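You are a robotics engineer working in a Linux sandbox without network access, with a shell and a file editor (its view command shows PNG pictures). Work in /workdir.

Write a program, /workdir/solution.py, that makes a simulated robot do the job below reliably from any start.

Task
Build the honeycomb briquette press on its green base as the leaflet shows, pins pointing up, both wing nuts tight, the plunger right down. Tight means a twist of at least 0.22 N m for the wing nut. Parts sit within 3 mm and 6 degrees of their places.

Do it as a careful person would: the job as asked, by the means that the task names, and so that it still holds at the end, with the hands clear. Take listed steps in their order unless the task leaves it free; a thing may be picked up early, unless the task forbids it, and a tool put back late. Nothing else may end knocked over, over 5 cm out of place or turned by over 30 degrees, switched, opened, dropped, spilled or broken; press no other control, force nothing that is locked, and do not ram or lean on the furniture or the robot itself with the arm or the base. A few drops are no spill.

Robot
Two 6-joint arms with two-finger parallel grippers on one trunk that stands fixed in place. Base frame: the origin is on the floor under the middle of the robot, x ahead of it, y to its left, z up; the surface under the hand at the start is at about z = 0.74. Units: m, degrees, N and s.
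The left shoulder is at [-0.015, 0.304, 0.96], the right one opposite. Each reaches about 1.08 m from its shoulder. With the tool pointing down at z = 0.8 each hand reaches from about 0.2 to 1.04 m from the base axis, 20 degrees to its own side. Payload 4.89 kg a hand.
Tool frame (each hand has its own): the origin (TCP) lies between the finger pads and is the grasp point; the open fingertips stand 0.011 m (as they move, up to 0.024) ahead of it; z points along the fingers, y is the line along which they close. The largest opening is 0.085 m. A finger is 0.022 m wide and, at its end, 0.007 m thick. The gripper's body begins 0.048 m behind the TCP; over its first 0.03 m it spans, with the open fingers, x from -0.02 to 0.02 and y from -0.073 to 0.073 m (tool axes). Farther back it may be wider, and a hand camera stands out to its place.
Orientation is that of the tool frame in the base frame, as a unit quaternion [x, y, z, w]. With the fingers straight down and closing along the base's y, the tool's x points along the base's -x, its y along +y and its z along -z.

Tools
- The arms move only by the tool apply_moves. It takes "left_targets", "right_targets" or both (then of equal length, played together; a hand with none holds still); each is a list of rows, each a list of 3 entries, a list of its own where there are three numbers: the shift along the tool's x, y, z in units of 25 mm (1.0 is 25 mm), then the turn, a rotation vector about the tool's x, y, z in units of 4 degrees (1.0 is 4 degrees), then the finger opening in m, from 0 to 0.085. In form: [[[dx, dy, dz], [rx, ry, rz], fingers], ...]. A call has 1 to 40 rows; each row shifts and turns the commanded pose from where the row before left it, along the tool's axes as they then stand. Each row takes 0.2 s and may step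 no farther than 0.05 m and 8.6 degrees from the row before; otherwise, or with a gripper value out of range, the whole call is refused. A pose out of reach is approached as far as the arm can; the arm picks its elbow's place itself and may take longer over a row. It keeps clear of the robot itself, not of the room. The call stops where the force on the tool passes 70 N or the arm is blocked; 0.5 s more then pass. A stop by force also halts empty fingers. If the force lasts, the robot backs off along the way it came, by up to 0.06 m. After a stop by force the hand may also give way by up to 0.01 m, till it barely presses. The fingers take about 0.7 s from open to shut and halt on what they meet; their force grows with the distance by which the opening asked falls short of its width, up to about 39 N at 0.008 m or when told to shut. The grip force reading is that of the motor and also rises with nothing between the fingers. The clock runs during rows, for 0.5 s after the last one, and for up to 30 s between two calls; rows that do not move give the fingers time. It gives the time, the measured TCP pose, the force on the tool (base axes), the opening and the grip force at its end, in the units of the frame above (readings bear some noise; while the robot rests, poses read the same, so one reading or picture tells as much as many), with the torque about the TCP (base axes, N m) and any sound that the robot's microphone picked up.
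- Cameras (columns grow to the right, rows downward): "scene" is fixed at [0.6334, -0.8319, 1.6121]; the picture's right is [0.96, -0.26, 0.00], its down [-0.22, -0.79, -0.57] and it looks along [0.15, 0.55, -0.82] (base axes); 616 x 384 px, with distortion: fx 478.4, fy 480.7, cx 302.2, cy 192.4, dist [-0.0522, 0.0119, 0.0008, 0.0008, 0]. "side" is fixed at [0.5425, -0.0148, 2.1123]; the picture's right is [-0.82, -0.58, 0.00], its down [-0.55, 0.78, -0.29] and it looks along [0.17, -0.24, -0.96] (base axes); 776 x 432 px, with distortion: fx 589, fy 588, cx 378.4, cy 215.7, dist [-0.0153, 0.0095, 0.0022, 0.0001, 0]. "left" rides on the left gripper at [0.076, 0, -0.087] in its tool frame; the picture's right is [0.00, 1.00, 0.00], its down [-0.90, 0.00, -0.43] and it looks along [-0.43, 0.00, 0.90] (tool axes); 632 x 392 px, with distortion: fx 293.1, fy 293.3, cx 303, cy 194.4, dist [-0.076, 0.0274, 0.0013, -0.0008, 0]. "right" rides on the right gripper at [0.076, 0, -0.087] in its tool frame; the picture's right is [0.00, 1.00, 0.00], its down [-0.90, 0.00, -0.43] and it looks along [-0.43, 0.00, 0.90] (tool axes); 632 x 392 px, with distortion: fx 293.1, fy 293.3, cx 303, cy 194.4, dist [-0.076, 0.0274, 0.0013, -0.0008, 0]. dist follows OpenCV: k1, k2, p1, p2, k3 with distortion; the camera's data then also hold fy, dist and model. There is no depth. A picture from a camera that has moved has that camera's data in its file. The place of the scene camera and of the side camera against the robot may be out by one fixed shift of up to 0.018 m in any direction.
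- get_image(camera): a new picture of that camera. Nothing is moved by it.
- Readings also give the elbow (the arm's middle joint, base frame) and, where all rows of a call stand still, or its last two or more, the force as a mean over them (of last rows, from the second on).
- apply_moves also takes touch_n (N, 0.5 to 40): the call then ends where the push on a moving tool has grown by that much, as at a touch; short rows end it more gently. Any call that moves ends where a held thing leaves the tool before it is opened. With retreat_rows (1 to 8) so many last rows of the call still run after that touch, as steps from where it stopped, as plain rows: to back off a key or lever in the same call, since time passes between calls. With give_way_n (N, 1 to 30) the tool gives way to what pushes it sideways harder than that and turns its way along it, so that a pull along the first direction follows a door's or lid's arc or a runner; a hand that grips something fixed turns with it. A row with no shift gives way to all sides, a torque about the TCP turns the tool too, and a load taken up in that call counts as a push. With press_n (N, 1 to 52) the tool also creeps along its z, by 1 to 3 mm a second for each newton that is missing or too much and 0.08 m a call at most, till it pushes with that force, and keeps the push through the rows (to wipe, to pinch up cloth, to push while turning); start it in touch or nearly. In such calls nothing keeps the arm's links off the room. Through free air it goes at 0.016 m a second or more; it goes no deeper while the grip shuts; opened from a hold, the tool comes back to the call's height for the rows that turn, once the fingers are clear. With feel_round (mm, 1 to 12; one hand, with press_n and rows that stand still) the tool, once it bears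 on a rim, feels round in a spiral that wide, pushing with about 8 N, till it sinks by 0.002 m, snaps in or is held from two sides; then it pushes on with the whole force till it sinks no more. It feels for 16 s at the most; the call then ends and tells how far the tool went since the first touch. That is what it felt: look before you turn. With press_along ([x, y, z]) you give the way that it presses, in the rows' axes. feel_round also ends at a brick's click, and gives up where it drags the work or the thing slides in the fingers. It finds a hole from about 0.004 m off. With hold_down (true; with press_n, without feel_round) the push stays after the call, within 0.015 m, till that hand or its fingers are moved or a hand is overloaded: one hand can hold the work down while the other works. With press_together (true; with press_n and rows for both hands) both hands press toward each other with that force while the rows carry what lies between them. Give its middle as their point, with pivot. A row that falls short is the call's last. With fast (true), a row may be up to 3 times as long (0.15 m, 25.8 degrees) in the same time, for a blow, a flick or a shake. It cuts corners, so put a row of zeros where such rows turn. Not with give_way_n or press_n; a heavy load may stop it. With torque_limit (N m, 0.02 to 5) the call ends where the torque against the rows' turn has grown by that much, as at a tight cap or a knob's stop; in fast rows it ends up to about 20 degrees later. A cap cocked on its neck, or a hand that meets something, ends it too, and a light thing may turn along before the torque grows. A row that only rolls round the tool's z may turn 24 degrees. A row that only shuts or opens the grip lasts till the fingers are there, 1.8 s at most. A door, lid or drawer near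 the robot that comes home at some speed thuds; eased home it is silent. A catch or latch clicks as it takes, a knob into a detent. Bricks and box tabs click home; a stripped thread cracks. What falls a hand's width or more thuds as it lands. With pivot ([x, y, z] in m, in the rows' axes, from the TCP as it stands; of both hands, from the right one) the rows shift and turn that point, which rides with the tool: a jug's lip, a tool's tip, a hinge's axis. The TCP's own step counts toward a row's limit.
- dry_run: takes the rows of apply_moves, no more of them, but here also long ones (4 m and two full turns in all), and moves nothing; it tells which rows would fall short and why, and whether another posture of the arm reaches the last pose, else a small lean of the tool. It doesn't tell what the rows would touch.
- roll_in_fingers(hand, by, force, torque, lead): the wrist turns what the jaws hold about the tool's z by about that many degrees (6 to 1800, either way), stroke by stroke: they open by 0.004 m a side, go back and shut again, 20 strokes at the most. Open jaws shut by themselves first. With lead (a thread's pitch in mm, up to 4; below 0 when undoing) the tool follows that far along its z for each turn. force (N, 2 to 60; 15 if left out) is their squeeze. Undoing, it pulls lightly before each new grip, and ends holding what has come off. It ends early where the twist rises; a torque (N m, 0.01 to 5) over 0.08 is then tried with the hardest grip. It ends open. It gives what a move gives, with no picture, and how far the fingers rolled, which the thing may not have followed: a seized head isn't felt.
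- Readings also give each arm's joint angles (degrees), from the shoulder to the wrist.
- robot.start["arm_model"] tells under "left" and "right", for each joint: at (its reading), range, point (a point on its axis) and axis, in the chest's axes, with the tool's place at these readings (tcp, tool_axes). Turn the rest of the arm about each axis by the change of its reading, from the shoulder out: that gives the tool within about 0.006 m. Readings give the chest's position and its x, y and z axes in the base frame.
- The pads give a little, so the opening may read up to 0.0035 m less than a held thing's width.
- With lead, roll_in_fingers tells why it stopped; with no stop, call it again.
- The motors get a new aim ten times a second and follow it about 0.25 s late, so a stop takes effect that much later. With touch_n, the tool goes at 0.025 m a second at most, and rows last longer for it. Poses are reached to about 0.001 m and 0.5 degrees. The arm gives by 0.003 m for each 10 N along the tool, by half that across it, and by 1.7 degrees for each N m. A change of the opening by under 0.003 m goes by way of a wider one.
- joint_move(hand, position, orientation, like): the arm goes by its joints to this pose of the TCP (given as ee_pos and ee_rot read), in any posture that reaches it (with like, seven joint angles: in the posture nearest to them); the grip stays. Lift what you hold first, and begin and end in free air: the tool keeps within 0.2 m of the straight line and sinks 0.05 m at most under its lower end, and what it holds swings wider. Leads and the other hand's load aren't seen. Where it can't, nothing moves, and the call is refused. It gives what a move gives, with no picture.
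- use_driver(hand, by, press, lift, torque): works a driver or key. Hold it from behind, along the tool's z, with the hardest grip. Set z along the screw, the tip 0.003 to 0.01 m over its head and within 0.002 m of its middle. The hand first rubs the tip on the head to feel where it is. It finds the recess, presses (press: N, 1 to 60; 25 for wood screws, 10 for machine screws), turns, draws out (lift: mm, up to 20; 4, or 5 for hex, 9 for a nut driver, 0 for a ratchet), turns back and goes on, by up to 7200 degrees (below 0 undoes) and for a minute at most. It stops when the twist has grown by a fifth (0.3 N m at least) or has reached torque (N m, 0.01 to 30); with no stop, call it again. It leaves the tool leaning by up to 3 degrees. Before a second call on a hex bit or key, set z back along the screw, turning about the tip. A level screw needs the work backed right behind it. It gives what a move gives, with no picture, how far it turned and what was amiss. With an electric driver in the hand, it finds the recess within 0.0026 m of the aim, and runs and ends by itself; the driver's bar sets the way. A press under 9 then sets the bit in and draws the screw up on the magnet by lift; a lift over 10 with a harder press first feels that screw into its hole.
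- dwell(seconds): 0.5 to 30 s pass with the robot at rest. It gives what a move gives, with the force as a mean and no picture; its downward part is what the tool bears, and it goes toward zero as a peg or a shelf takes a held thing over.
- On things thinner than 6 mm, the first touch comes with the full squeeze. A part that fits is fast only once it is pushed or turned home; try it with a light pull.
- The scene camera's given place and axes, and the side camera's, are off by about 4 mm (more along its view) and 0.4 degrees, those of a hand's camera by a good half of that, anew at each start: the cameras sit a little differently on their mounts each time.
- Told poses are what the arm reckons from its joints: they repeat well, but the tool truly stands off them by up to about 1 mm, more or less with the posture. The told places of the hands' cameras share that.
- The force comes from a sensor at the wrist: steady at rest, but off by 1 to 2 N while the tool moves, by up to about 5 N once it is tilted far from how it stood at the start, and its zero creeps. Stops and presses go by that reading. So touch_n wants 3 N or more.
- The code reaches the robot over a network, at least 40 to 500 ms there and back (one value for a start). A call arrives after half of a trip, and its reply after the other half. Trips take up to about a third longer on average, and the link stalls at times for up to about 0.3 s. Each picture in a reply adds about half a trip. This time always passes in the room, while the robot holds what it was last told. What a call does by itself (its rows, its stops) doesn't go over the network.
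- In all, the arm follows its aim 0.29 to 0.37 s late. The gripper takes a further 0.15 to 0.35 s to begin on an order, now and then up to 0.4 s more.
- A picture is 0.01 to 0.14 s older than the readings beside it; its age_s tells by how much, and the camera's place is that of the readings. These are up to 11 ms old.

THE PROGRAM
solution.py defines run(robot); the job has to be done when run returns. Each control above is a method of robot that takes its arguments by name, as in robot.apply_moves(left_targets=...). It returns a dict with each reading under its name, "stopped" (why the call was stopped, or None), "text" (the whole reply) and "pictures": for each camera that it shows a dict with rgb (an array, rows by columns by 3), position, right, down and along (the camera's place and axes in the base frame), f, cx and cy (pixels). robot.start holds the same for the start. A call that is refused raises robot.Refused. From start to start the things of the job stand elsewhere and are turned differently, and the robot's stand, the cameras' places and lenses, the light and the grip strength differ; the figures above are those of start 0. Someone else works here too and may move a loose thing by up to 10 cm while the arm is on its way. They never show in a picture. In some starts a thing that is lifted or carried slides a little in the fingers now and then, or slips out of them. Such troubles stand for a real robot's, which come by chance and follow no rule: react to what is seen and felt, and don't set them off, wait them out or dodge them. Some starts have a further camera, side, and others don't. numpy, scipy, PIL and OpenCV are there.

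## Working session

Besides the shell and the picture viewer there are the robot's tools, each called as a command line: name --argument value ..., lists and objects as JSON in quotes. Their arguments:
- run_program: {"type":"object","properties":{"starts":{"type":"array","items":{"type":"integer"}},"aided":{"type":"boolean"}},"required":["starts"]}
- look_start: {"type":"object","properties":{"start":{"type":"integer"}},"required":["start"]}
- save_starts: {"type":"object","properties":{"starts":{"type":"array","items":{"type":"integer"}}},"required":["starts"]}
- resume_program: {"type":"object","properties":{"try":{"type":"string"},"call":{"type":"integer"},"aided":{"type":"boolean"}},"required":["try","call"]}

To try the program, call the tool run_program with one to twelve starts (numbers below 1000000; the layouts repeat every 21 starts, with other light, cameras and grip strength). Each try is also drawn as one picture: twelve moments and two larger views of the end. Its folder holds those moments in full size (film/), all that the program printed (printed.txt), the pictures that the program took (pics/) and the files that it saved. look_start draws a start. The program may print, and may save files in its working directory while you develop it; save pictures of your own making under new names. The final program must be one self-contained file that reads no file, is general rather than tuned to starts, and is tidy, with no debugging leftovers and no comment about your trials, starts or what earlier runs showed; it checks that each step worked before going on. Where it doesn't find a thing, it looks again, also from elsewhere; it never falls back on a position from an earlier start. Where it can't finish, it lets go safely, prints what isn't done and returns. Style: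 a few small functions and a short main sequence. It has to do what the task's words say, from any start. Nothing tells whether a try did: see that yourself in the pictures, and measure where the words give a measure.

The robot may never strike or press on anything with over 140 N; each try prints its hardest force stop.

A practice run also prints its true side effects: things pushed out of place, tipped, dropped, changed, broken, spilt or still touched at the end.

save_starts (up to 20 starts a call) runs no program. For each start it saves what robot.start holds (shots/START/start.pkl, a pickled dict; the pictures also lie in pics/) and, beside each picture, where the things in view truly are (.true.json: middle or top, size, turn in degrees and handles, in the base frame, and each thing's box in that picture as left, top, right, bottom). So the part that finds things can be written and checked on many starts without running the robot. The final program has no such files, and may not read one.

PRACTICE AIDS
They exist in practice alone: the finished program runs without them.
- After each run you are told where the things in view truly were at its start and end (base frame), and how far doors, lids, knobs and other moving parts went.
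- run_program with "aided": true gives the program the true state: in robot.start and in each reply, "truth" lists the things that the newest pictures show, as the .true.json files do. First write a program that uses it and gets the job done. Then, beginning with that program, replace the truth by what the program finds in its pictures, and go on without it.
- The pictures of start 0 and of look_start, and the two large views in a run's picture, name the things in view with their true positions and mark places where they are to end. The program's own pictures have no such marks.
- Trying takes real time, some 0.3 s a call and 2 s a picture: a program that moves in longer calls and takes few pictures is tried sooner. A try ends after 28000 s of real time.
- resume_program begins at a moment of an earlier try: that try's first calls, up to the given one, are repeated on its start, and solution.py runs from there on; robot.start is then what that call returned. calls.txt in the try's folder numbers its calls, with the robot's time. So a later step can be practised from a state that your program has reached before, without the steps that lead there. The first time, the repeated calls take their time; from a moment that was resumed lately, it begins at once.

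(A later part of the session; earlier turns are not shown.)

```bash
cd /workdir && cat src/c_vision.py src/d_hand.py
```

```text
# ---------------------------------------------------------------- seeing

def sample(image, pixels, method=cv2.INTER_LINEAR):
    """The image at a two-dimensional array of pixel places; zero outside."""
    return cv2.remap(image, pixels.astype(np.float32), None, method)


def grain_of(image, floor):
    """The direction of the edge at each pixel, as a vector at twice its angle; shorter for faint edges."""
    across, down = (np.atleast_3d(cv2.Sobel(image, cv2.CV_32F, *order, scale=1 / 8)) for order in ((1, 0), (0, 1)))
    doubled = np.dstack([(across ** 2 - down ** 2).sum(2), (2 * across * down).sum(2)])
    return doubled / ((across ** 2 + down ** 2).sum(2)[..., None] + floor)


class View:
    """A picture with its camera. mount corrects the told place of the camera."""

    def __init__(self, picture, mount=np.eye(4)):
        self.told = np.eye(4)
        self.told[:3] = np.array([picture[key] for key in ("right", "down", "along", "position")]).T
        self.mount = mount
        self.focal = np.array([picture["f"], picture.get("fy", picture["f"])])
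        self.middle = np.array([picture["cx"], picture["cy"]])
        self.lens = picture.get("dist", [0] * 5)
        rgb = picture["rgb"].astype(np.float32)
        self.light = cv2.GaussianBlur((rgb / 255) ** 2, (0, 0), 0.7)
        logs = np.log(cv2.GaussianBlur(rgb, (0, 0), 0.9) + 4)
        self.tint, self.blue = -np.diff(logs, axis=2), logs[..., 2].copy()
        self.grain = cv2.GaussianBlur(grain_of(logs, 0.003), (0, 0), 0.8)
        self.free = np.pad(np.ones(np.subtract(rgb.shape[:2], 8), np.float32), 4)

    @property
    def camera(self):
        return self.told @ self.mount

    def project(self, points, camera=None):
        local = apply(inverse(self.camera if camera is None else camera), points)
        x, y = np.moveaxis(np.clip(local[..., :2] / np.maximum(local[..., 2:], 1e-3), -2, 2), -1, 0)
        k1, k2, p1, p2 = self.lens[:4]
        square = x * x + y * y
        gain = 1 + k1 * square + k2 * square ** 2 + 2 * p1 * y + 2 * p2 * x
        return np.stack([x * gain + p2 * square, y * gain + p1 * square], -1) * self.focal + self.middle

    def without(self, bodies):
        """The view with all left out that these convex bodies cover."""
        view = copy(self)
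        view.free = self.free.copy()
        for corners in bodies:
            cv2.fillConvexPoly(view.free, cv2.convexHull(self.project(corners).round().astype(np.int32)), 0)
        view.grain = self.grain * view.free[..., None]
        return view

    def matches(self, colour):
        """How well each pixel has the colour, from 0 to 1."""
        low, high = np.array(colour, np.float32).T
        return np.clip(np.minimum(self.tint - low, high - self.tint).min(2) / 0.08 + 0.5, 0, 1) * self.free

    def outline(self, part, place):
        """The part's edges in sight: their points on the part, their pixels and their normals there."""
        edges = part.outline(apply(inverse(place), self.camera[:3, 3]))
        edges = edges[edges[:, 2] >= part.sunk * (tilt_of(place) < 15)]
        pixels = self.project(apply(place, edges[:, :3]))
        along = unit(self.project(apply(place, edges[:, :3] + 1e-4 * edges[:, 3:])) - pixels)
        seen = sample(self.free, pixels[None])[0] > 0.99
        return edges[seen, :3], pixels[seen], along[seen, ::-1] * [1, -1]

    def nearest_edges(self, pixels, normals, reach):
        """The picture's edges next to these pixels, along the normals, and a weight for each."""
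        steps = np.arange(-reach - 1, reach + 1.01, 0.25)
        profile = sample(self.light, pixels[:, None] + steps[:, None] * normals[:, None], cv2.INTER_CUBIC)
        slope = np.linalg.norm((profile[:, 4:] - profile[:, :-4]) / (profile.mean(1, keepdims=True) + 0.004), axis=2)
        before, here, after, steps = slope[:, :-2], slope[:, 1:-1], slope[:, 2:], steps[3:-3]
        peaks = np.sqrt(here) * (here >= before) * (here > after) * np.exp(-0.5 * (steps / reach) ** 2)
        best = np.arange(len(pixels)), peaks.argmax(1)
        fine = (before - after)[best] / np.minimum((before - 2 * here + after)[best], -1e-6) / 8
        weight = np.clip(here[best] / 0.25, 0, 1) ** 2 * (peaks[best] > 0)
        return pixels + normals * (steps[best[1]] + np.clip(fine, -0.25, 0.25))[:, None], weight


def agreement(views, part, place, shifts=np.zeros((1, 2))):
    """How well the pictures show the part's edges, from -1 to 1, for each level shift of place."""
    total, count = np.zeros(len(shifts)), 0
    for view in views:
        points, pixels, normals = view.outline(part, place)
        if len(points):
            flow = [view.project(apply(place, points) + step) - pixels for step in 0.001 * np.eye(3)[:2]]
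            grain = sample(view.grain, pixels + np.tensordot(shifts / 0.001, flow, 1))
            doubled = np.c_[normals[:, 0] ** 2 - normals[:, 1] ** 2, 2 * normals.prod(1)]
            total += grain.reshape(len(shifts), -1) @ doubled.ravel()
            count += len(points)
    return total / max(count, len(part.edges) * (0.3 + 0.2 * len(views)))


def square_grid(reach, step):
    steps = np.arange(-round(reach / step), round(reach / step) + 1) * step
    return np.stack(np.meshgrid(steps, steps), -1)


def search(views, part, place, reach, swing):
    """The best match within reach of place and within swing of its yaw."""
    shifts = square_grid(reach, 0.0015).reshape(-1, 2)
    step = min(0.2 / np.linalg.norm(part.edges[:, :2], axis=1).max(), 10)
    turns = np.linspace(-swing, swing, 2 * int(swing / step + 0.5) + 1) if part.period else [0]
    scores = np.array([agreement(views, part, place @ pose(yaw=turn), shifts) for turn in turns])
    turn, shift = np.unravel_index(scores.argmax(), scores.shape)
    return pose(*shifts[shift]) @ place @ pose(yaw=turns[turn])


ON_TABLE = [0.01, 0.01, 0, 0, 0, 5]
ANY_WAY = [0.003] * 3 + [3] * 3
MOUNT_PLAY = [0.003] * 3 + [0.4] * 3


def fit(views, part, place, play=ON_TABLE, frame=None, mount_play=[0] * 6, reaches=(4, 2.5, 1.5, 1.5)):
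    """Draws the part onto the pictures' edges. play is how far it may be off along and about the axes
    of frame (level ones if left out); with mount_play, the camera's mount is corrected along with it."""
    frame = pose(*apply(place, part.middle)) if frame is None else frame
    scale, mount = np.r_[play, mount_play], views[0].mount
    basis = np.diag(scale)[scale > 0]
    state = np.zeros(len(basis))

    def unpack(state):
        change = state @ basis
        return frame @ twist(change[:6]) @ inverse(frame) @ place, mount @ twist(change[6:])

    def misses(state, found):
        where, mounted = unpack(state)
        return np.concatenate([((view.project(apply(where, points), view.told @ mounted) - edges) * normals).sum(1)
                               for view, points, normals, edges, _ in found])

    for reach in reaches:
        outlines = [(view, *view.outline(part, unpack(state)[0])) for view in views]
        found = [(view, points, normals, *view.nearest_edges(pixels, normals, reach))
                 for view, points, pixels, normals in outlines if len(points)]
        if not found:
            break
        miss = misses(state, found)
        slopes = np.array([(misses(state + 0.01 * e, found) - miss) / 0.01 for e in np.eye(len(state))]).T
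        step = 0 * state
        for _ in range(8):
            weight = np.concatenate([item[-1] for item in found]) / (1 + ((miss + slopes @ step) * 4 / reach) ** 2)
            step = -np.linalg.solve(slopes.T * weight @ slopes + np.eye(len(state)), slopes.T * weight @ miss + state)
        state = state + step
        for view in views:
            view.mount = unpack(state)[1]
    return unpack(state)[0]


def true_mount(views, base):
    """Corrects the camera's mount in views of the base from all sides, and gives the base's pose."""
    def match(shift):
        for view in views:
            view.mount = pose(*shift)
        place = search(views, BASE, base, 0.009, 0)
        return agreement(views, BASE, place)[0], place
    base = pose(*base[:3, 3], np.median([yaw_of(fit([view], BASE, search([view], BASE, base, 0.02, 6)))
                                         for view in views]))
    _, base = match(max(square_grid(0.012, 0.002).reshape(-1, 2), key=lambda shift: match(shift)[0]))
    return fit(views, BASE, base, mount_play=MOUNT_PLAY, reaches=(4, 4, 2.5, 1.5, 1.5))


def colour_map(views, part, place, reach):
    """Cells around place and how much the pictures have a patch of the part's colour and size there."""
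    inner, outer, height = part.patch
    cells = square_grid(reach + outer, 0.003) + place[:2, 3]
    points = np.dstack([cells, np.full(cells.shape[:2], place[2, 3] + height)])
    pixels = [view.project(points) for view in views]
    colour = sum(sample(view.matches(part.colour), at) for view, at in zip(views, pixels))
    colour /= sum(sample(view.free, at) for view, at in zip(views, pixels)) + 0.5
    radii = np.linalg.norm(square_grid(outer + 0.003, 0.003), axis=2)
    inside, outside = (abs(radii - radius) < 0.003 for radius in (inner, outer))
    scores = cv2.filter2D(colour, -1, inside / inside.sum() - outside / outside.sum())
    return cells, scores * (np.linalg.norm(cells - place[:2, 3], axis=2) <= reach)


def edge_map(views, part, place, reach):
    """The same for a round part without a colour of its own, by its edges alone."""
    shifts = square_grid(0.02, 0.002)
    scores = np.block([[agreement(views, part, pose(*tile) @ place, shifts.reshape(-1, 2)).reshape(shifts.shape[:2])
                        for tile in row] for row in square_grid(reach, 0.042)])
    return square_grid((len(scores) - 1) * 0.001, 0.002) + place[:2, 3], scores


def find(views, part, place, reach, count=3):
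    """Upright parts within reach of place, at its height: (score, pose), the best first."""
    cells, scores = (colour_map if part.colour else edge_map)(views, part, place, reach)
    tops = (scores == maximum_filter(scores, 9)) & (scores > 0.1)
    results = []
    for k in np.argsort(-scores[tops])[:count]:
        spot = pose(*cells[tops][k], place[2, 3])
        spot = fit(views, part, search(views, part, spot, 0.009 if part.colour else 0.002, part.period / 2))
        colour = colour_map(views, part, spot, 0.001)[1].max() if part.colour else scores[tops][k]
        results.append(((agreement(views, part, spot)[0] + colour) / 2, spot))
    results.sort(key=lambda result: -result[0])
    return [result for k, result in enumerate(results)
            if all(apart(result[1], other[1]) > 0.012 for other in results[:k])]


def find_rack(views, place, reach):
    """The pin block within reach of place, by its row of pins: (score, pose)."""
    def row_score(rack):
        return np.mean([agreement(views, PIN, rack @ pose(slot, 0, PIN.rests[0]), shifts).max() for slot in SLOTS])
    cells, scores = edge_map(views, PIN, raised(place, PIN.rests[0]), reach)
    rows, columns = np.indices(scores.shape)
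    grid, scores, best = np.dstack([columns, rows]), np.clip(scores, 0, 0.4).astype(np.float32), (0, place)
    for yaw in np.arange(0, 180, 0.75):
        total = np.mean([sample(scores, grid + slot[:2] / 0.002) for slot in polar(SLOTS, yaw)], axis=0)
        if total.max() > best[0]:
            best = total.max(), pose(*cells.reshape(-1, 2)[total.argmax()], place[2, 3], yaw)
    shifts = square_grid(0.002, 0.001).reshape(-1, 2)
    rack = max((best[1] @ pose(slot) for slot in SLOTS[1:-1]), key=row_score)
    return row_score(rack), rack


def gleam(view, places):
    """How well a bright streak runs the length of a pin, and no farther, at each of the places."""
    feet, axes = places[:, None, :3, 3], places[:, None, :3, 2]
    points, eye = feet + axes * np.r_[-0.006, np.linspace(0.005, 0.078, 6), 0.092][:, None], unit(view.camera[:3, 3] - feet)
    side, top = unit(np.cross(axes, eye)), unit(np.cross(axes, np.cross(eye + [0, 0, 1], axes)))
    bright, *flanks = (sample(view.blue, view.project(points + 0.0057 * out)) for out in (top, side, -side))
    streak = np.clip((bright - np.max(flanks, axis=0)) / 0.4, -0.3, 1) * sample(view.free, view.project(points))
    return streak[:, 1:-1].mean(1) - np.clip(streak[:, [0, -1]], 0, 1).mean(1) / 2


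def match_ends(view, place):
    """Slides a pin along and across its length to where its ends fit the edges and greyness: (score, pose)."""
    along, across = np.arange(-0.06, 0.1461, 0.0005)[:, None, None], np.arange(-0.017, 0.0171, 0.0005)[:, None]
    side = unit(np.cross(place[:3, 2], view.camera[:3, 3] - apply(place, PIN.middle)))
    cells = place[:3, 3] + along * place[:3, 2] + across * side
    pixels = view.project(cells)
    grey = -sample(view.tint, pixels).sum(2)
    seen = np.dstack([grain_of(np.log(sample(view.light, pixels) + 0.003), 0.008),
                      np.interp(grey, np.percentile(grey, (50, 88)), (0, 1))]) * sample(view.free, pixels)[..., None]
    hull = np.vstack([arc(rod[end], rod[end + 2], 24)[:, :3] for rod in PIN.rods for end in (0, 1)])
    hull = cv2.convexHull((16 * view.project(apply(place, hull))).astype(np.int32))
    shape = cv2.GaussianBlur(sample(cv2.fillConvexPoly(0 * view.free, hull, 1, shift=4), pixels), (0, 0), 0.8)
    model = np.dstack([grain_of(shape, 0.05), 2 * (shape - cv2.GaussianBlur(shape, (0, 0), 3))])
    model = (model * np.where(abs(along - 0.043) > 0.026, 1, 0.2))[100:-100, 13:-13]
    scores = cv2.matchTemplate(seen.astype(np.float32), model.astype(np.float32), cv2.TM_CCORR)
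    best = np.unravel_index(scores.argmax(), scores.shape)
    return scores[best] / (abs(model).sum() + 1e-6), pose(*cells[best] - cells[100, 13]) @ place


def match_pin(view, place, swing=0):
    """The best match for a pin that points the way of place, and how much better it is than the other way."""
    middle = pose(*apply(place, [0, 0, 0.043]))
    turned = [middle @ pose(yaw=turn) @ inverse(middle) @ place for turn in range(-swing, swing + 1, 2)]
    ahead, back = (best_of(match_ends(view, guess @ way) for guess in turned) for way in (np.eye(4), END_FOR_END))
    return *best_of([ahead, (back[0], back[1] @ END_FOR_END)]), ahead[0] - back[0]


def match_hole(views, seat):
    """The best match for a pin that stands in a hole, however it leans there."""
    leans = [twist([0, 0, 0.007, *lean, 0]) @ pose(z=-0.007) for lean in square_grid(4.5, 1.5).reshape(-1, 2)]
    return best_of((agreement(views, PIN, seat @ lean)[0], seat @ lean) for lean in leans if tilt_of(lean) < 5.5)


def likeness(views, part, places):
    """A quick score up to 1 for each of many poses: by the part's edges and its colour, or a lying pin's gleam."""
    total, seen, standing = np.zeros(len(places)), 0.5, places[:, 2, 2] ** 2
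    for view in views:
        eyes = np.einsum("nij,ni->nj", places[:, :3, :3], view.camera[:3, 3] - places[:, :3, 3]) - part.middle
        edges = part.outlines[(eyes @ SIDES.T).argmax(1)]
        pixels, ahead = (view.project(apply_each(places, edges[..., :3] + step * edges[..., 3:])) for step in (0, 1e-4))
        x, y = np.moveaxis(unit(ahead - pixels), -1, 0)
        edged = (sample(view.grain, pixels) * np.dstack([y * y - x * x, -2 * x * y])).sum(2).mean(1)
        if part.colour:
            colour = cv2.GaussianBlur(cv2.dilate(view.matches(part.colour), None), (0, 0), 1) * view.free
            total += edged + sample(colour, pixels).mean(1)
        else:
            total += edged * (1 + standing) + gleam(view, places) * (1 - standing)
        seen += sample(view.free, pixels).mean(1)
    return total / seen / 2


def hunt(score, part, near, ground):
    """The best pose for a part that rests on the ground in any way: random poses, bred by their score."""
    rng, count = np.random.default_rng(0), 30000
    turns = Rotation.from_quat(rng.normal(size=(count, 4)) * np.where(np.arange(count)[:, None] % 4, 1, [0, 0, 1, 1]))
    middles = rng.normal(near, rng.uniform(0.02, 0.15, (count, 1)))
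    hull = part.surface[::len(part.surface) // 40] - part.middle
    for scale in np.geomspace(1, 0.06, 14):
        places = np.tile(np.eye(4), (len(middles), 1, 1))
        places[:, :3, :3], places[:, :2, 3] = turns.as_matrix(), middles[:, :2]
        points = apply_each(places, hull)
        rest, steep = (ground(points) - points[..., 2]).max(1), places[:, 2, 2] > 0.9
        middles[:, 2] = np.clip(middles[:, 2], rest - 0.001 - part.sunk * steep, rest + 0.003)
        places[:, :3, 3] = middles - turns.apply(part.middle)
        order = np.argsort(4 * np.minimum(middles[:, 2] - ground(middles[:, None])[:, 0], 0.014) - score(places))
        kinds = np.c_[middles / 0.02, 1.5 * places[:, :3, 2], 1.5 * abs(places[:, :3, 0]) * bool(part.period)].round()
        best = order[np.sort(np.unique(kinds[order], axis=0, return_index=True)[1])][:int(600 * scale ** 1.5)]
        young = np.repeat(best, int(40 / scale ** 0.7))
        size = scale * rng.random((len(young), 1)) ** 1.5 * (np.diff(young, prepend=-1) == 0)[:, None]
        flips = np.pi * np.eye(10, 3)[rng.integers(0, 10, len(young))] * (size > 0)
        turns = Rotation.from_rotvec(rng.normal(0, 0.4 * size, flips.shape)) * turns[young] * Rotation.from_rotvec(flips)
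        middles = rng.normal(middles[young], 0.015 * size)
    return places[order[0]]


def fingertip(opening):
    """How far the fingertips stand ahead of the TCP."""
    return np.sqrt(0.0575 ** 2 - (opening / 2 - 0.0057) ** 2) - 0.0335


def finger_bodies(tool, opening):
    tip = fingertip(opening) + 0.0005
    return [apply(tool, [[x, side * (opening / 2 + y), z] for z, half, thick in sections
                         for x in (-half, half) for y in (0.0003, thick)]) for side in (-1, 1)
            for sections in (((tip, 0.012, 0.009), (tip - 0.007, 0.012, 0.015), (tip - 0.042, 0.013, 0.016)),
                             ((tip - 0.04, 0.015, 0.016), (tip - 0.046, 0.02, 0.03), (-0.07, 0.02, 0.065)))]

# ---------------------------------------------------------------- the hand

DOWN = np.diag([-1.0, 1, -1, 1])    # fingers down, closing along y, the camera on the -x side
SHOULDER = np.array([0.06, -0.42, 0.96])
REACH = 0.812                       # from the shoulder to the first wrist joint
CAMERA = np.array([0.076, 0, -0.087])
APPROACH = 0.03                     # the hand looks at a thing from this far before its grasp
SCATTER = np.array([0.0003] * 3 + [0.2] * 3)


def wrist(tool):
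    """The way from the shoulder to the first wrist joint, and the hand's roll from the middle of its range."""
    centre = apply(tool, [0, 0, -0.242]) - SHOULDER
    side = polar(1, heading(centre) + np.degrees(np.arccos(0.134 / np.hypot(*centre[:2]))))
    link = unit(np.cross(tool[:3, 2], side))
    return centre - 0.134 * side - 0.1 * link, heading(-link @ tool[:3, :3])


def within_reach(tool):
    way = wrist(tool)[0]
    return pose(*unit(way) * min(REACH - np.linalg.norm(way), 0)) @ tool


def lean_of(tool):
    return tilt_of(tool @ DOWN)


def upright(tool):
    """The pose turned the shortest way till the fingers point straight down."""
    return tool @ twist(np.r_[0, 0, 0, unit(np.cross(tool[2, :3], [0, 0, 1])) * lean_of(tool)])


def boxes(opening):
    """The hand from its fingertips to its wrist: least and greatest x, y and z of each section.
    The gripper's body is drawn out backward, as the hand comes and goes that way."""
    tip, half = fingertip(opening), opening / 2
    return np.array([[(left, -wide, back), (right, wide, front)] for left, right, wide, back, front in [
        (-0.011, 0.011, half + 0.007, tip - 0.007, tip),
        (-0.012, 0.012, half + 0.013, tip - 0.042, tip - 0.007),
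        (-0.02, 0.02, half + 0.036, tip - 0.06, tip - 0.042),
        (-0.02, 0.02, half / 4 + 0.063, -0.135, tip - 0.06),
        (-0.045, 0.1, 0.045, -0.2, -0.085),
        (-0.07, 0.07, 0.07, -0.31, -0.19)]])


def room(tool, opening, points):
    """The gap between the hand and the nearest of these points."""
    local = apply(inverse(tool), points)
    return min(np.maximum(low - local, local - high).max(1).min() for low, high in boxes(opening))


def hidden(tool, points):
    """Whether any of the points keeps the approaching hand's camera from seeing where the fingertips go."""
    sight = np.linspace(CAMERA - [0, 0, APPROACH], [0, 0, fingertip(0)], 40)
    return cKDTree(apply(tool, sight)).query(points, distance_upper_bound=0.004)[0].min() < 1


def lowest(tool, opening):
    return tool[2, 3] + (boxes(opening) * tool[2, :3]).min(1).sum(1).min()


def between(start, goal, step):
    """Poses on the straight way to goal; the wrist rolls the way round that its range allows."""
    turn = wrist(goal)[1] - wrist(start)[1]
    turn += wrap(heading(-goal[:3, 0]) - heading(-start[:3, 0]) - turn)
    lean = untwist(inverse(start) @ pose(yaw=-turn) @ goal)[3:]
    way = goal[:3, 3] - start[:3, 3]
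    count = int(np.ceil(max(np.linalg.norm(way) / step, (abs(turn) + np.linalg.norm(lean)) / 8, 1)))
    path = []
    for share in np.arange(1, count + 1) / count:
        path.append(pose(yaw=share * turn) @ start @ twist(np.r_[0, 0, 0, share * lean]))
        path[-1][:3, 3] = start[:3, 3] + share * way
    return path


class Hand:
    """The right arm with its fingers and camera."""

    def __init__(self, robot):
        self.robot, self.mount, self.opening = robot, np.eye(4), 0.085
        self.held = 0.0                 # the width of what is in the fingers
        self.clear = 0.9                # the height that clears everything on the table
        self.note(robot.start)
        self.aim = self.tool

    def note(self, reply):
        """Takes in a reply's readings; tells whether the call ran to its end."""
        self.tool = pose(*reply["right_ee_pos"])
        self.tool[:3, :3] = Rotation.from_quat(reply["right_ee_rot"]).as_matrix()
        self.width = reply["right_gripper_width"]
        self.force, self.torque = np.array(reply["right_force"]), np.array(reply["right_ft_torque"])
        return not reply.get("stopped")

    def follow(self, path, loaded=False, **options):
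        """Goes through the poses, a row each. In free air, the aim takes up any miss beyond the arm's scatter."""
        steps = [untwist(inverse(a) @ b) for a, b in zip([self.aim] + path, path)]
        rows = [[list(step[:3] / 0.025), list(step[3:] / 4), self.opening] for step in steps]
        done = all(self.note(self.robot.apply_moves(right_targets=rows[k:k + 40], **options))
                   for k in range(0, len(rows), 40))
        miss = untwist(inverse(path[-1]) @ self.tool) * (not loaded)
        self.aim = path[-1] @ twist(miss - np.clip(miss, -SCATTER, SCATTER)) if done else self.tool
        if self.width < self.held * 0.4:
            self.held = 0.0
            raise Trouble("it slipped out of the fingers")
        return done

    def move(self, *goals, step=0.03, **options):
        path = [self.aim]
        for goal in goals:
            path += between(path[-1], goal, step)
        return self.follow([within_reach(place) for place in path[1:] + path[-1:]], **options)

    def rise(self, height, **options):
        return self.move(raised(self.aim, height), **options)

    def go(self, *goals):
        if not self.move(*goals) or apart(within_reach(goals[-1]), self.tool) > 0.005:
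            raise Trouble("the hand did not get to its goal")

    def travel(self, goal):
        """Takes the empty hand up, across with the fingers pointing down, and down to goal."""
        height = max(self.clear + 0.025, goal[2, 3])
        start, end = (raised(place, max(height - place[2, 3], 0)) for place in (self.tool, goal))
        self.go(start, upright(start), upright(end), end, goal)

    def settle(self, goal):
        """Ends right on goal. The last steps are downward ones, as tiny corrections alone are not followed."""
        for height in (0.008, 0.004, 0):
            self.go(raised(goal, height))

    def fingers(self, opening):
        self.opening, self.held = opening, 0.0
        self.follow([self.aim] * 2, loaded=True)

    def look(self):
        reply = self.robot.get_image(camera="right")
        return View(reply["pictures"]["right"], self.mount).without(finger_bodies(self.tool, self.width))
```

```bash
cd /workdir && cat src/e_bench.py src/f_grip.py
```

```text
# ---------------------------------------------------------------- the table

@dataclass(eq=False)
class Thing:
    """A part and what is known of it."""
    part: Part
    place: np.ndarray                           # where it was last seen or put
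    lost: bool = True
    grip: np.ndarray = None                     # its pose in the tool's frame while it is held
    misses: list = field(default_factory=list)  # poses at which the hand failed to take it

    @property
    def fallen(self):
        return tilt_of(self.place) > 40

    def give_up_place(self):
        """Notes that the hand could not take the thing where it was thought to be."""
        self.lost = True
        self.misses.append(self.place)

    def failures(self, places):
        """How often the hand failed at about each of these poses."""
        middles = apply_each(np.array([*self.misses, *places]), self.part.middle[None])[:, 0, :2]
        count = len(self.misses)
        return (np.linalg.norm(middles[count:, None] - middles[:count], axis=2) < 0.024).sum(1)


def survey(hand, place, turn=0):
    """Eight pictures from above place, all the way round."""
    hand.opening = 0.085
    views = []
    for yaw, ahead, height in ([(y, 0.04, 0.25) for y in (-45, -135)] + [(y, 0, 0.16) for y in (-135, -45, 45, 135)]
                               + [(y, 0.04, 0.25) for y in (135, 45)]):
        height = max(place[2, 3] + height, hand.clear + 0.025)
        hand.travel(within_reach(pose(*place[:2, 3], height, yaw + turn) @ pose(ahead) @ DOWN))
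        views.append(hand.look())
    return views


def find_base(hand):
    """The base's pose and the survey that shows it."""
    views = [View(picture) for picture in hand.robot.start["pictures"].values()]
    level = pose(0.6, -0.2, 0.74 + BASE_HEIGHT)
    cells, scores = colour_map(views, BASE, level, 0.7)
    place = pose(*cells.reshape(-1, 2)[scores.argmax()], level[2, 3])
    for turn in (0, 20):
        views = survey(hand, place, turn)
        for _, base in find(views, BASE, place, 0.1 + turn / 100, 1):
            place = base = true_mount(views, pose(*base[:3, 3], wrap(yaw_of(base), 180)))
            if agreement(views, BASE, base)[0] > 0.6:
                base = fit(views, BASE, raised(base, feel_height(hand, base)), mount_play=MOUNT_PLAY)
                hand.mount = views[0].mount
                log('base', untwist(base), untwist(hand.mount), agreement(views, BASE, base))
                return base, views
    raise Trouble("the base was not found")


def feel_height(hand, base):
    """How much higher the base's top is felt than it was thought to be."""
    spot = base @ pose(0.055, 0, fingertip(0)) @ DOWN
    hand.opening = 0
    hand.go(raised(spot, 0.06), raised(spot, 0.008))
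    if hand.move(raised(spot, -0.01), step=0.001, touch_n=4):
        raise Trouble("the base was not felt")
    return hand.tool[2, 3] - spot[2, 3]


def leaving_out(views, things):
    bodies = [apply(thing.place, np.vstack([thing.part.surface * [1.05, 1.05, share] for share in (0, 1)]))
              for thing in things if not thing.lost]
    return [view.without(bodies) for view in views]


class Bench:
    """The base and the parts around it."""

    def __init__(self, hand):
        self.hand = hand
        self.base, views = find_base(hand)
        self.table = raised(self.base, -BASE_HEIGHT)
        self.things = [Thing(part, self.table) for part in [PLATE, BARREL, COLLAR, PLUNGER, NUT, NUT] + [PIN] * 7]
        self.plate, self.barrel, self.collar, self.plunger = self.things[:4]
        self.nuts, self.pins = self.things[4:6], self.things[6:]
        self.fixtures = [apply(self.base, BASE.solid)]
        for thing in self.things[:6]:
            level = raised(self.table, thing.part.rests[0])
            for score, place in find(self.only(thing.part, views), thing.part, level, thing.part.stray, 8)[:1]:
                log('spot', thing.part.name, score, untwist(place))
                thing.place, thing.lost = place, score < 0.47
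        if not self.plate.lost:
            self.fixtures.append(apply(raised(self.plate.place, -0.006), PLATE.solid))
        score, rack = find_rack(self.only(PIN, views), self.table, 0.33)
        log('rack', score, untwist(rack))
        if score > 0.25:
            self.fixtures.append(apply(rack, RACK.solid))
            for pin, slot in zip(self.pins, SLOTS):
                pin.place, pin.lost = fit(views, PIN, rack @ pose(slot, 0, PIN.rests[0])), False
        self.before = views, [copy(thing) for thing in self.things]

    def only(self, part, views):
        """The views without the known things that could be taken for this part."""
        return leaving_out(views, [other for other in self.things
                                   if other.part.colour == part.colour or part is PIN and other.part is not PLATE])

    def relief(self):
        """The height of the table and the low things on it, as a function of points."""
        points, corner = self.points(None), self.table[:3, 3] - [0.6, 0.6, 0]
        points = (points[points[:, 2] < corner[2] + 0.035] - corner) / 0.003
        heights = np.zeros((400, 400), np.float32)
        np.maximum.at(heights, tuple(np.clip(points[:, 1::-1].round().astype(int), 0, 399).T), points[:, 2] * 0.003)
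        heights = grey_erosion(grey_closing(heights, 5), 3)
        return lambda points: corner[2] + sample(heights, (points - corner)[..., :2] / 0.003, cv2.INTER_NEAREST)

    def spot(self, thing, views, seats, reach):
        """The thing's likeliest pose in a survey, with its score: in a seat, standing within reach of where
        it was, or fallen. Whatever else looked like it in the survey before counts against a pose."""
        def score(places):
            away = np.linalg.norm(apply_each(places, part.middle[None])[:, 0] - self.table[:3, 3], axis=1)
            return (likeness(shown, part, places) - np.clip(likeness(before, part, places), 0, 1)
                    - 10 * np.maximum(away - part.stray, 0) - 0.06 * thing.failures(places))
        part, (before, things) = thing.part, self.before
        for seat in seats * (part is PIN):
            match, place = match_hole(views, seat)
            if match > 0.31:
                return 1.0, place
        before = leaving_out(self.only(part, before), [other for other in things if other.part is part])
        shown = self.only(part, views)
        fallen = hunt(score, part, thing.place[:3, 3], self.relief())
        if part is PLATE and tilt_of(fallen) > 90:
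            fallen = fallen @ OTHER_FACE
        places = [fallen]
        if part is not PIN:
            places = [fit(shown, part, fallen, [0.003] * 3 + [10] * 3, reaches=(4, 4, 2.5, 2.5, 1.5, 1.5))]
            places += [fit(shown, part, seat) for seat in seats]
        for rest in part.rests:
            level = pose(*thing.place[:2, 3], self.table[2, 3] + rest)
            places += [place for _, place in find(shown, part, level, reach)]
        scores = score(np.array(places)) + (0.06 if part.colour else 0.2) * (np.arange(len(places)) > 0)
        log('spot', part.name, np.sort(scores[1:])[::-1][:4].round(2), scores[0].round(2), untwist(places[0]), 'tilt %.0f' % tilt_of(places[0]), '->', untwist(places[scores.argmax()]))
        return scores.max(), places[scores.argmax()]

    def locate(self, thing, seats=()):
        """Looks for a thing whose place is not known: from over the base, and in doubt from nearer to it."""
        if not thing.lost:
            return
        if len(thing.misses) > 11:
            raise Trouble(f"the {thing.part.name} cannot be picked up")
        best, centre = (-1, thing.place), self.base
        for turn, reach, least in ((0, 0.13, 0.48), (20, 0.13, 0.48), (-20, 0.3, 0.42), (0, 0.3, 0.33)):
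            views = survey(self.hand, centre, turn)
            best = best_of([best, self.spot(thing, views, list(seats), reach)])
            if best[0] > least:
                thing.place, thing.lost = best[1], False
                self.hand.clear = max(self.points(None)[:, 2].max() + 0.015, 0.9)
                return
            way = ((best[1] if best[0] > 0.3 else thing.place) - self.base)[:3, 3] * [1, 1, 0]
            centre = pose(*unit(way) * min(np.linalg.norm(way), 0.11)) @ self.base
        raise Trouble(f"the {thing.part.name} was not found")

    def review(self):
        """Surveys the table anew, and looks for whatever is no longer where it was."""
        views = survey(self.hand, self.base)
        log('review', np.round([agreement(views, thing.part, thing.place)[0] for thing in self.things], 2))
        for thing in self.things:
            thing.lost |= agreement(views, thing.part, thing.place)[0] < (0.29 if thing.part is PIN else 0.15)
        for thing in self.things:
            self.locate(thing, [thing.place])
        self.before = views, [copy(thing) for thing in self.things]

    def points(self, but):
        """Points all over the fixtures and the other things."""
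        return np.vstack(self.fixtures + [apply(thing.place, thing.part.solid) for thing in self.things
                                          if thing is not but and not thing.lost])

    def margin(self, tool, opening, points):
        """The least of the hand's margins at this pose: room, reach and roll. Below zero it does not go there."""
        way, roll = wrist(tool)
        margins = [0.015, (REACH - np.linalg.norm(way)) / 3, (168 - abs(roll)) / 1500, (65 - lean_of(tool)) / 300]
        if lowest(tool, opening) < self.table[2, 3]:
            margins.append(lowest(tool, opening) - self.table[2, 3])
        if lean_of(tool) > 25:
            margins += self.leaning_margins(tool, points)
        return min(margins + [room(tool, opening, points)]) if min(margins) > -0.01 else min(margins) - 0.1

    def leaning_margins(self, tool, points):
        """A leaning hand keeps its wrist over the parts or the robot's side, and low only toward the robot."""
        centre, way = self.base[:3, 3], wrist(tool)[0]
        joint = SHOULDER + way + polar(np.array([0, 0.07, 0.14]), heading(way) + 90)
        over = 0.25 - apart(tool @ pose(z=-0.242), pose(*centre + 0.15 * unit(SHOULDER - centre)))
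        near = 0.22 - apart(pose(*joint[0]), pose(*centre - 0.25 * unit(centre * [1, 1, 0])))
        height = joint[0, 2] - self.table[2, 3]
        gap = np.linalg.norm(points[::5, None] - joint, axis=2).min() - 0.06
        return [over / 3, max(height - 0.165, min(height - 0.085, near / 3)), gap]

    def ease(self, tool, opening, points):
        """The margin, with a liking for the camera toward the press."""
        margin = self.margin(tool, opening, points)
        return margin - (margin < 0) - 0.02 * apart(tool @ pose(0.08), self.base) - 5e-6 * abs(wrist(tool)[1])

    def easiest(self, thing, places, grasp, opening):
        points = self.points(thing)
        best = max(places, key=lambda place: self.ease(place @ grasp, opening, points) - 0.02 * apart(place, thing.place))
        log('easiest', thing.part.name, untwist(best), 'margin %.4f roll %.0f' % (self.margin(best @ grasp, opening, points), wrist(best @ grasp)[1]))
        return best

    def route(self, thing, goal):
        """The hand's way with the held thing to goal: round the press, and no higher than it has to be."""
        start, points, centre = self.hand.aim, self.points(thing), self.base[:3, 3]
        path = [start] + between(start, goal, 0.025)
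        radii = [apart(tool @ thing.grip, self.base) for tool in path]
        for k, radius in enumerate(radii):
            outward = unit(((path[k] @ thing.grip)[:3, 3] - centre) * [1, 1, 0])
            path[k] = pose(*outward * max(min(radii[0], radii[-1]) - radius, 0)) @ path[k]
        swept = [apply(tool @ thing.grip, thing.part.solid) for tool in path]
        feet = [body[:, 2].min() for body in swept]
        under = cKDTree(np.vstack(swept)[:, :2]).query(points[:, :2], distance_upper_bound=0.01)[0] < 1
        height = max(points[under, 2].max(initial=self.table[2, 3] + 0.025) + 0.015, feet[0] + 0.02, feet[-1])
        for height in height + np.arange(0, 0.15, 0.01):
            level = [raised(tool, height - foot) for tool, foot in zip(path, feet)]
            if min(room(tool, self.hand.width, points) for tool in level) > 0.006:
                break
        log('route', thing.part.name, 'foot %.3f' % height, len(path))
        return level + [goal]


# ---------------------------------------------------------------- gripping and placing

@dataclass
class Way:
    """How a part is held and set down."""
    tips: np.ndarray            # where the fingertips go on the part
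    width: float                # of the part between them
    opening: float              # on the way to it
    release: float              # on letting go
    entry: float = 0.006        # height over its seat from which it may meet something
    slack: float = 0.005        # a touch this near to its seat means that it is in
    turns: tuple = (0, 180)     # about the part's axis, for other grasps of the same kind
    play: tuple = (0.002, 0.001, 0.001, 1, 3, 1)

    @cached_property
    def grasp(self):
        return self.tips @ pose(z=fingertip(self.width)) @ DOWN

    def around(self, place):
        return [place @ pose(yaw=turn) for turn in self.turns]


def slanted(height, lean, bite):
    """Fingertips that lean from a part's axis and pass it by bite, with the camera on either side."""
    tips = pose(z=height, yaw=90) @ twist([0.011 * abs(np.cos(np.radians(lean))) - bite, 0, 0, 0, lean, 0])
    return [tips, tips @ pose(yaw=180)]


ROUND = range(0, 360, 15)
NUT_PLAY = (0.002, 0.0003, 0.0003, 0, 1, 0)
BY_EAR = Way(pose(0.066, 0, 0.001), 0.032, 0.046, 0.042, entry=0.026)
BY_SHANK = Way(pose(z=0.061), 0.012, 0.026, 0.016, entry=0.02, slack=0.013, turns=ROUND,
               play=(0.0005, 0.001, 0.0005, 1, 0.2, 0))
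BY_WALL = Way(pose(0, 0.0462, 0.05), 0.004, 0.02, 0.008, entry=0.066)
BY_WINGS = Way(pose(z=0.0165), 0.0045, 0.014, 0.009, entry=0.016, slack=0.0115, play=NUT_PLAY)
BY_RIM = Way(twist([0, 0.0515, 0.018, -28, 0, 0]), 0.005, 0.02, 0.012, entry=0.012, turns=ROUND)
BY_HANDLE = Way(pose(z=0.117, yaw=90), 0.022, 0.04, 0.036, entry=0.09)
SPARE_WAYS = {
    PIN.name: [Way(tips, 0.012, 0.024, 0.015, 0.012, 0.012, ROUND, play=())
               for lean, height in [(45, 0.052), (45, 0.068), (60, 0.068), (120, 0.018), (135, 0.018),
                                    *product([90], np.linspace(0.008, 0.07, 5))]
               for tips in slanted(height, lean, 0.005)]
    + [replace(BY_SHANK, tips=pose(z=0.068), opening=0.02)],
    NUT.name: [BY_WINGS, Way(pose(0.021, 0, 0.016), 0.004, 0.009, 0.012, play=NUT_PLAY),
               Way(pose(0, -0.007, 0.0155, -90), 0.037, 0.045, 0.045)]
    + [Way(tips, 0.0365, 0.05, 0.05, 0.01, 0.008, play=())
       for lean in (45, 60, 90) for tips in slanted(0.0105, lean, 0.007)]}


def best_grasp(bench, thing, place, ways):
    """Of all these grasps on the thing at place, the easiest: its margin, its way and the place turned for it."""
    def ease(way, turned):
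        tool = turned @ way.grasp
        score = bench.ease(tool, way.opening, points)
        return score - 0.006 * (score > -1 and hidden(tool, points))
    points = bench.points(thing)
    _, way, place = best_of((ease(way, turned), way, turned) for way in ways for turned in way.around(place))
    return bench.margin(place @ way.grasp, way.opening, points), way, place


def take(bench, thing, way):
    """Looks at the thing from close by, goes to it by touch and grips it. If it cannot be made out from there,
    the hand goes on only when a new survey has shown it in the same place."""
    hand, part = bench.hand, thing.part
    thing.place = best_grasp(bench, thing, thing.place, [way])[2]
    log('take', part.name, untwist(thing.place), 'margin %.4f' % bench.margin(thing.place @ way.grasp, way.opening, bench.points(thing)), 'lean %.0f' % lean_of(thing.place @ way.grasp), 'way', untwist(way.tips))
    hand.opening, near = way.opening, thing.place @ way.grasp @ pose(z=-APPROACH)
    hand.travel(raised(near, 0.012))
    hand.settle(near)
    if not thing.fallen:
        views = [hand.look()]
        place = fit(views, part, search(views, part, thing.place, 0.003, 3))
        log('relook', part.name, agreement(views, part, place), mm(inverse(thing.place) @ place))
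        if agreement(views, part, place)[0] > 0.2:
            thing.place = place
        elif not thing.failures([thing.place])[0]:
            raise Trouble("it is no longer there")
    goal = thing.place @ way.grasp
    if not hand.move(goal, step=0.004, touch_n=8) and np.linalg.norm((goal - hand.tool)[:3, 3]) > 0.004:
        raise Trouble("the fingers met something")
    hand.fingers(0)
    if abs(hand.width - way.width) > 0.0025:
        raise Trouble("the fingers did not close on it properly")
    hand.held, thing.grip = hand.width, inverse(hand.tool) @ thing.place


def measure_grip(hand, thing, way):
    """Sees how the thing sits in the fingers now: it may have slid."""
    views, part = [hand.look()], replace(thing.part, sunk=0)
    places = [fit(views, part, raised(hand.tool @ thing.grip, -slide), way.play, hand.tool)
              for slide in (0, 0.004, 0.008, 0.012)]
    scores = np.array([agreement(views, part, place)[0] for place in places]) - [0, 0.12, 0.12, 0.12]
    log('in hand', part.name, np.round(scores, 2), mm(inverse(hand.tool) @ places[np.argmax(scores)] @ inverse(thing.grip)), 'w', hand.width, 'grip', untwist(thing.grip).round(5).tolist())
    thing.grip = inverse(hand.tool) @ places[scores.argmax()]


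def lower(hand, thing, way, seat):
    """Lowers the held thing by touch, feeling round where it bears on a rim; tells whether it went in."""
    goal = seat @ inverse(thing.grip)
    free = all(hand.move(raised(goal, way.entry + gap), step=0.002, touch_n=6) for gap in (0.012, 0.008, 0.004))
    for _ in range(3):
        left = hand.aim[2, 3] - goal[2, 3] + 0.008
        if free:
            hand.move(raised(hand.aim, -left), step=max(left / 35, 0.001), touch_n=6)
        log('lowered', mm(inverse(seat) @ hand.tool @ thing.grip), hand.force, hand.torque)
        if (hand.tool @ thing.grip)[2, 3] - seat[2, 3] < way.slack:
            return True
        hand.follow([hand.aim] * 3, press_n=8, feel_round=3, press_along=list(-hand.tool[2, :3]))
        log('felt', mm(inverse(seat) @ hand.tool @ thing.grip), hand.force)
        free = hand.move(raised(pose(*(hand.tool @ thing.grip - seat)[:3, 3]) @ goal, 0.003))
    return False


def set_down(bench, thing, way, seats):
    """Carries the held thing to the easiest of the seats and lowers it there."""
    hand = bench.hand
    seat = bench.easiest(thing, seats, inverse(thing.grip), way.release)
    hand.rise(0.015, step=0.005)
    for _ in range(3):
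        hand.go(*bench.route(thing, raised(seat, way.entry + 0.016) @ inverse(thing.grip)))
        if way.play:
            measure_grip(hand, thing, way)
        if lower(hand, thing, way, seat):
            thing.place, thing.grip = seat, None
            return
    raise Trouble("it does not go in")


def let_go(hand, way):
    hand.fingers(way.release)
    hand.move(hand.aim @ pose(z=-0.05), step=0.01)


def check(hand, thing):
    """Sees whether the thing stands where it was put, by its upper part."""
    views, part = [hand.look()], replace(thing.part, sunk=max(thing.part.surface[:, 2].max() - 0.05, -1e-3))
    place = fit(views, part, thing.place, ANY_WAY)
    log('placed', part.name, agreement(views, part, place), mm(inverse(thing.place) @ place))
    shift = np.linalg.norm(apply(place, part.middle) - apply(thing.place, part.middle))
    thing.lost = agreement(views, part, place)[0] < 0.2 or shift > 0.004


def back_off(bench, thing, way):
    """Puts back what is still held, or at least sets it on something, and takes the hand away."""
    hand = bench.hand
    with suppress(Trouble):
        if thing.grip is not None and hand.held:
            set_down(bench, thing, way, [thing.place])
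    with suppress(Trouble):
        if thing.grip is not None and hand.held:
            hand.rise(-0.15, step=0.004, touch_n=6)
    if thing.grip is None:
        thing.give_up_place()
    else:
        thing.place, thing.grip, thing.lost = hand.tool @ thing.grip, None, True
        log('LOST', thing.part.name, untwist(thing.place))
        hand.clear = max(hand.clear, apply(thing.place, thing.part.surface)[:, 2].max())
    let_go(hand, way)


def bring(bench, thing, way, seats, finish=None):
    """One attempt to bring the thing to one of the seats."""
    try:
        take(bench, thing, way)
        if not finish or apart(thing.place, seats[0]) > 0.004:
            set_down(bench, thing, way, seats)
        thing.grip = None
        if finish:
            finish(bench, thing, seats[0])
    except Trouble as trouble:
        log('TROUBLE', thing.part.name, trouble)
        print(f"{thing.part.name}: {trouble}")
        back_off(bench, thing, way)
        return False
    let_go(bench.hand, way)
    check(bench.hand, thing)
    return not thing.lost


# ---------------------------------------------------------------- what has fallen or is hemmed in

def standing_ways(thing):
    return [way for way in SPARE_WAYS[thing.part.name] if lean_of(way.grasp) < 62]


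def free_seat(bench, thing, way, stance, next_ways):
    """The nearest place on the table where the thing can be set down in this stance, and then be gripped
    again in one of the next ways, even with the barrel on the base."""
    def room_at(seat):
        least = min(0.006, gaps.query(apply(seat, body)[:, :2])[0].min() - 0.008)
        for ways in ([replace(way, turns=(0,))], next_ways):
            if least > best[0]:
                least = min(least, max(bench.margin(place @ way.grasp, way.opening, points)
                                       for way in ways for place in way.around(seat)))
        return least
    body, best = thing.part.surface, (-1, None)
    points = np.vstack([bench.points(thing), apply(raised(bench.base, 0.006), BARREL.solid)])
    gaps = cKDTree(points[:, :2])
    stance = pose(*-apply(stance, body)[:, :2].mean(0), -apply(stance, body)[:, 2].min()) @ stance
    spots = [bench.table @ pose(*spot) for spot in square_grid(0.16, 0.02).reshape(-1, 2) if np.hypot(*spot) < 0.165]
    for spot, yaw in product(sorted(spots, key=lambda spot: apart(spot, thing.place)), ROUND[::2]):
        seat = spot @ pose(yaw=yaw) @ stance
        best = best_of([best, (room_at(seat), seat)])
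        if best[0] >= 0.006:
            break
    log('free seat', best[0], untwist(best[1]))
    return best[1]


def look_down(bench, end):
    """A picture from right above the end of a lying pin, as near as there is room."""
    points = bench.points(None)
    for height, turn in product(np.arange(0.04, 0.2, 0.015), (0, -90, 90)):
        tool = within_reach(pose(*end[:3, 3], heading(end[:3, 2]) + turn) @ pose(0.066, 0, height) @ DOWN)
        if bench.margin(tool, 0.06, points) > -1e-4 and room(tool, 0.06, points) > 0.008:
            break
    bench.hand.opening = 0.06
    bench.hand.travel(tool)
    return bench.hand.look()


def sight_pin(bench, pin):
    """Looks down on both ends of a lying pin to correct its pose; tells whether it is plain which is the tip."""
    scores, lead = [], 0
    for end in (END_FOR_END, np.eye(4)):
        score, place, better = match_pin(look_down(bench, pin.place @ end), pin.place, 6)
        log('sight %.2f %+.3f' % (score, better), mm(inverse(pin.place) @ place))
        scores, lead = scores + [score], lead + better
        if score > 0.25:
            pin.place = place
    if max(scores) < 0.13:
        pin.give_up_place()
    if lead < 0:
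        pin.place = pin.place @ END_FOR_END
    return abs(lead) > 0.05 and min(scores) > 0.25


def shove(bench, thing):
    """Pushes a thing that no grasp fits toward the open with shut fingers."""
    hand, points, body = bench.hand, bench.points(thing), apply(thing.place, thing.part.surface)
    foot = body[:, 2].min()
    gaps = cKDTree(points[points[:, 2] > foot + 0.004, :2])
    options = []
    for bearing in heading(thing.place[:3, 2]) + np.array(ROUND):
        frame = pose(*body[:, :2].mean(0), foot + 0.002 + fingertip(0), bearing)
        rear = apply(inverse(frame), body)[:, 0].min()
        ahead = [gaps.query((body + step * frame[:3, 0])[:, :2])[0] for step in (0.015, 0.03, 0.05)]
        gain = ahead[-1].clip(0, 0.02).mean() - max(apart(frame @ pose(0.03), bench.base) - 0.15, 0) / 3
        for side, yaw in product((-0.007, 0, 0.007), (-90, 90)):
            path = [frame @ pose(rear + step, side, 0, yaw) @ DOWN for step in (-0.02, 0, 0.02, 0.042)]
            margin = min([bench.margin(tool, 0, points) for tool in path] + [np.min(ahead)])
            options.append((10 * min(margin, 0.001) + gain - abs(side) / 10, margin, path))
    _, margin, path = best_of(options)
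    log('shove', thing.part.name, margin, untwist(path[0]), untwist(path[-1]))
    thing.give_up_place()
    if margin < -0.005:
        return
    hand.opening = 0
    hand.travel(raised(path[0], 0.03))
    if hand.move(path[0], step=0.004, touch_n=6):
        hand.move(path[-1], step=0.004, touch_n=6)
    hand.go(raised(hand.aim, 0.05))


def fetch_out(bench, thing, usual):
    """One step toward having the thing stand where the usual grasp fits: it is stood up there, or else
    laid down where it can be stood up, or else pushed."""
    sure = sight_pin(bench, thing) if thing.part is PIN and 50 < tilt_of(thing.place) < 130 else True
    if thing.lost:
        return
    lying = thing.fallen
    if lying:
        thing.place = thing.place @ pose(yaw=heading(thing.place[2]) + 90)     # so that the fingers close level
    if thing.failures([thing.place])[0] % 3 == 2:
        return shove(bench, thing)
    margin, way, _ = best_grasp(bench, thing, thing.place, standing_ways(thing))
    if margin > -0.001:
        stands = bring(bench, thing, way, [free_seat(bench, thing, way, np.eye(4), [usual])])
        if stands and not sure and match_pin(bench.hand.look(), thing.place)[2] < -0.01:
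            thing.place = thing.place @ END_FOR_END
        thing.lost |= lying and thing.part is NUT
        return
    margin, way, stance = best_grasp(bench, thing, thing.place, SPARE_WAYS[thing.part.name])
    if margin < -0.002 or not lying:
        return shove(bench, thing)
    if thing.part is PIN:
        stance = min((twist([0, 0, 0, lean, 0, 0]) for lean in (90, -90)), key=lambda at: lean_of(at @ way.grasp))
    next_ways = [replace(standing, turns=(0, 180)) for standing in standing_ways(thing)]
    bring(bench, thing, way, [free_seat(bench, thing, way, stance, next_ways)])


# ---------------------------------------------------------------- fitting a part

def seated(thing, seats):
    offs = [inverse(seat) @ thing.place for seat in seats]
    return any(np.linalg.norm(off[:3, 3]) < 0.003 and tilt_of(off) < 6
               and (not thing.part.period or abs(wrap(yaw_of(off), thing.part.period)) < 6) for off in offs)


def install(bench, thing, way, seats, finish=None, others=()):
    """Brings the thing to one of the seats, starting over where that goes wrong. It may stay in one of the others."""
    for _ in range(30):
        bench.locate(thing, [seats[0], *others])
        if seated(thing, [*seats, *others]) and not finish:
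            return
        there = apart(thing.place, seats[0]) < 0.004
        awkward = thing.fallen or not there and best_grasp(bench, thing, thing.place, [way])[0] < -0.002
        if awkward and thing.part.name in SPARE_WAYS:
            with suppress(Trouble):
                fetch_out(bench, thing, way)
        elif thing.fallen:
            raise Trouble(f"the {thing.part.name} has fallen over")
        elif bring(bench, thing, way, seats, finish):
            return
    raise Trouble(f"the {thing.part.name} could not be set in place")


def press_down(bench, thing, spot):
    """Presses on a spot of a part with shut fingers, stirring if it hangs; tells whether it is right down."""
    hand, points = bench.hand, bench.points(thing)
    goal = max((spot @ pose(z=fingertip(0), yaw=yaw) @ DOWN for yaw in (-90, 90)),
               key=lambda tool: bench.ease(tool, 0, points))
    hand.opening = 0
    hand.travel(raised(goal, 0.014))
    hand.move(raised(goal, -0.004), step=0.001, touch_n=5)
    for radius in (0.001, 0.002, 0.003, 0):
        height = (hand.tool - goal)[2, 3]
        log('press', thing.part.name, '%.1f' % (1e3 * height), hand.force)
        if height < 0.0012 or not radius:
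            break
        hand.follow([hand.aim @ pose(*polar(radius, angle)) for angle in range(0, 720, 45)] + [hand.aim], press_n=8)
    hand.go(raised(goal, 0.03))
    return abs(height) < 0.0018


def install_flush(bench, thing, way, height, spot):
    """Sets a part on the base at this height and makes sure by touch that it is down at both ends."""
    seats = way.around(raised(bench.base, height))
    for _ in range(4):
        install(bench, thing, way, seats)
        if all([press_down(bench, thing, seat @ spot) for seat in seats]):
            return
        bring(bench, thing, way, seats)
    raise Trouble(f"the {thing.part.name} does not go right down")
```

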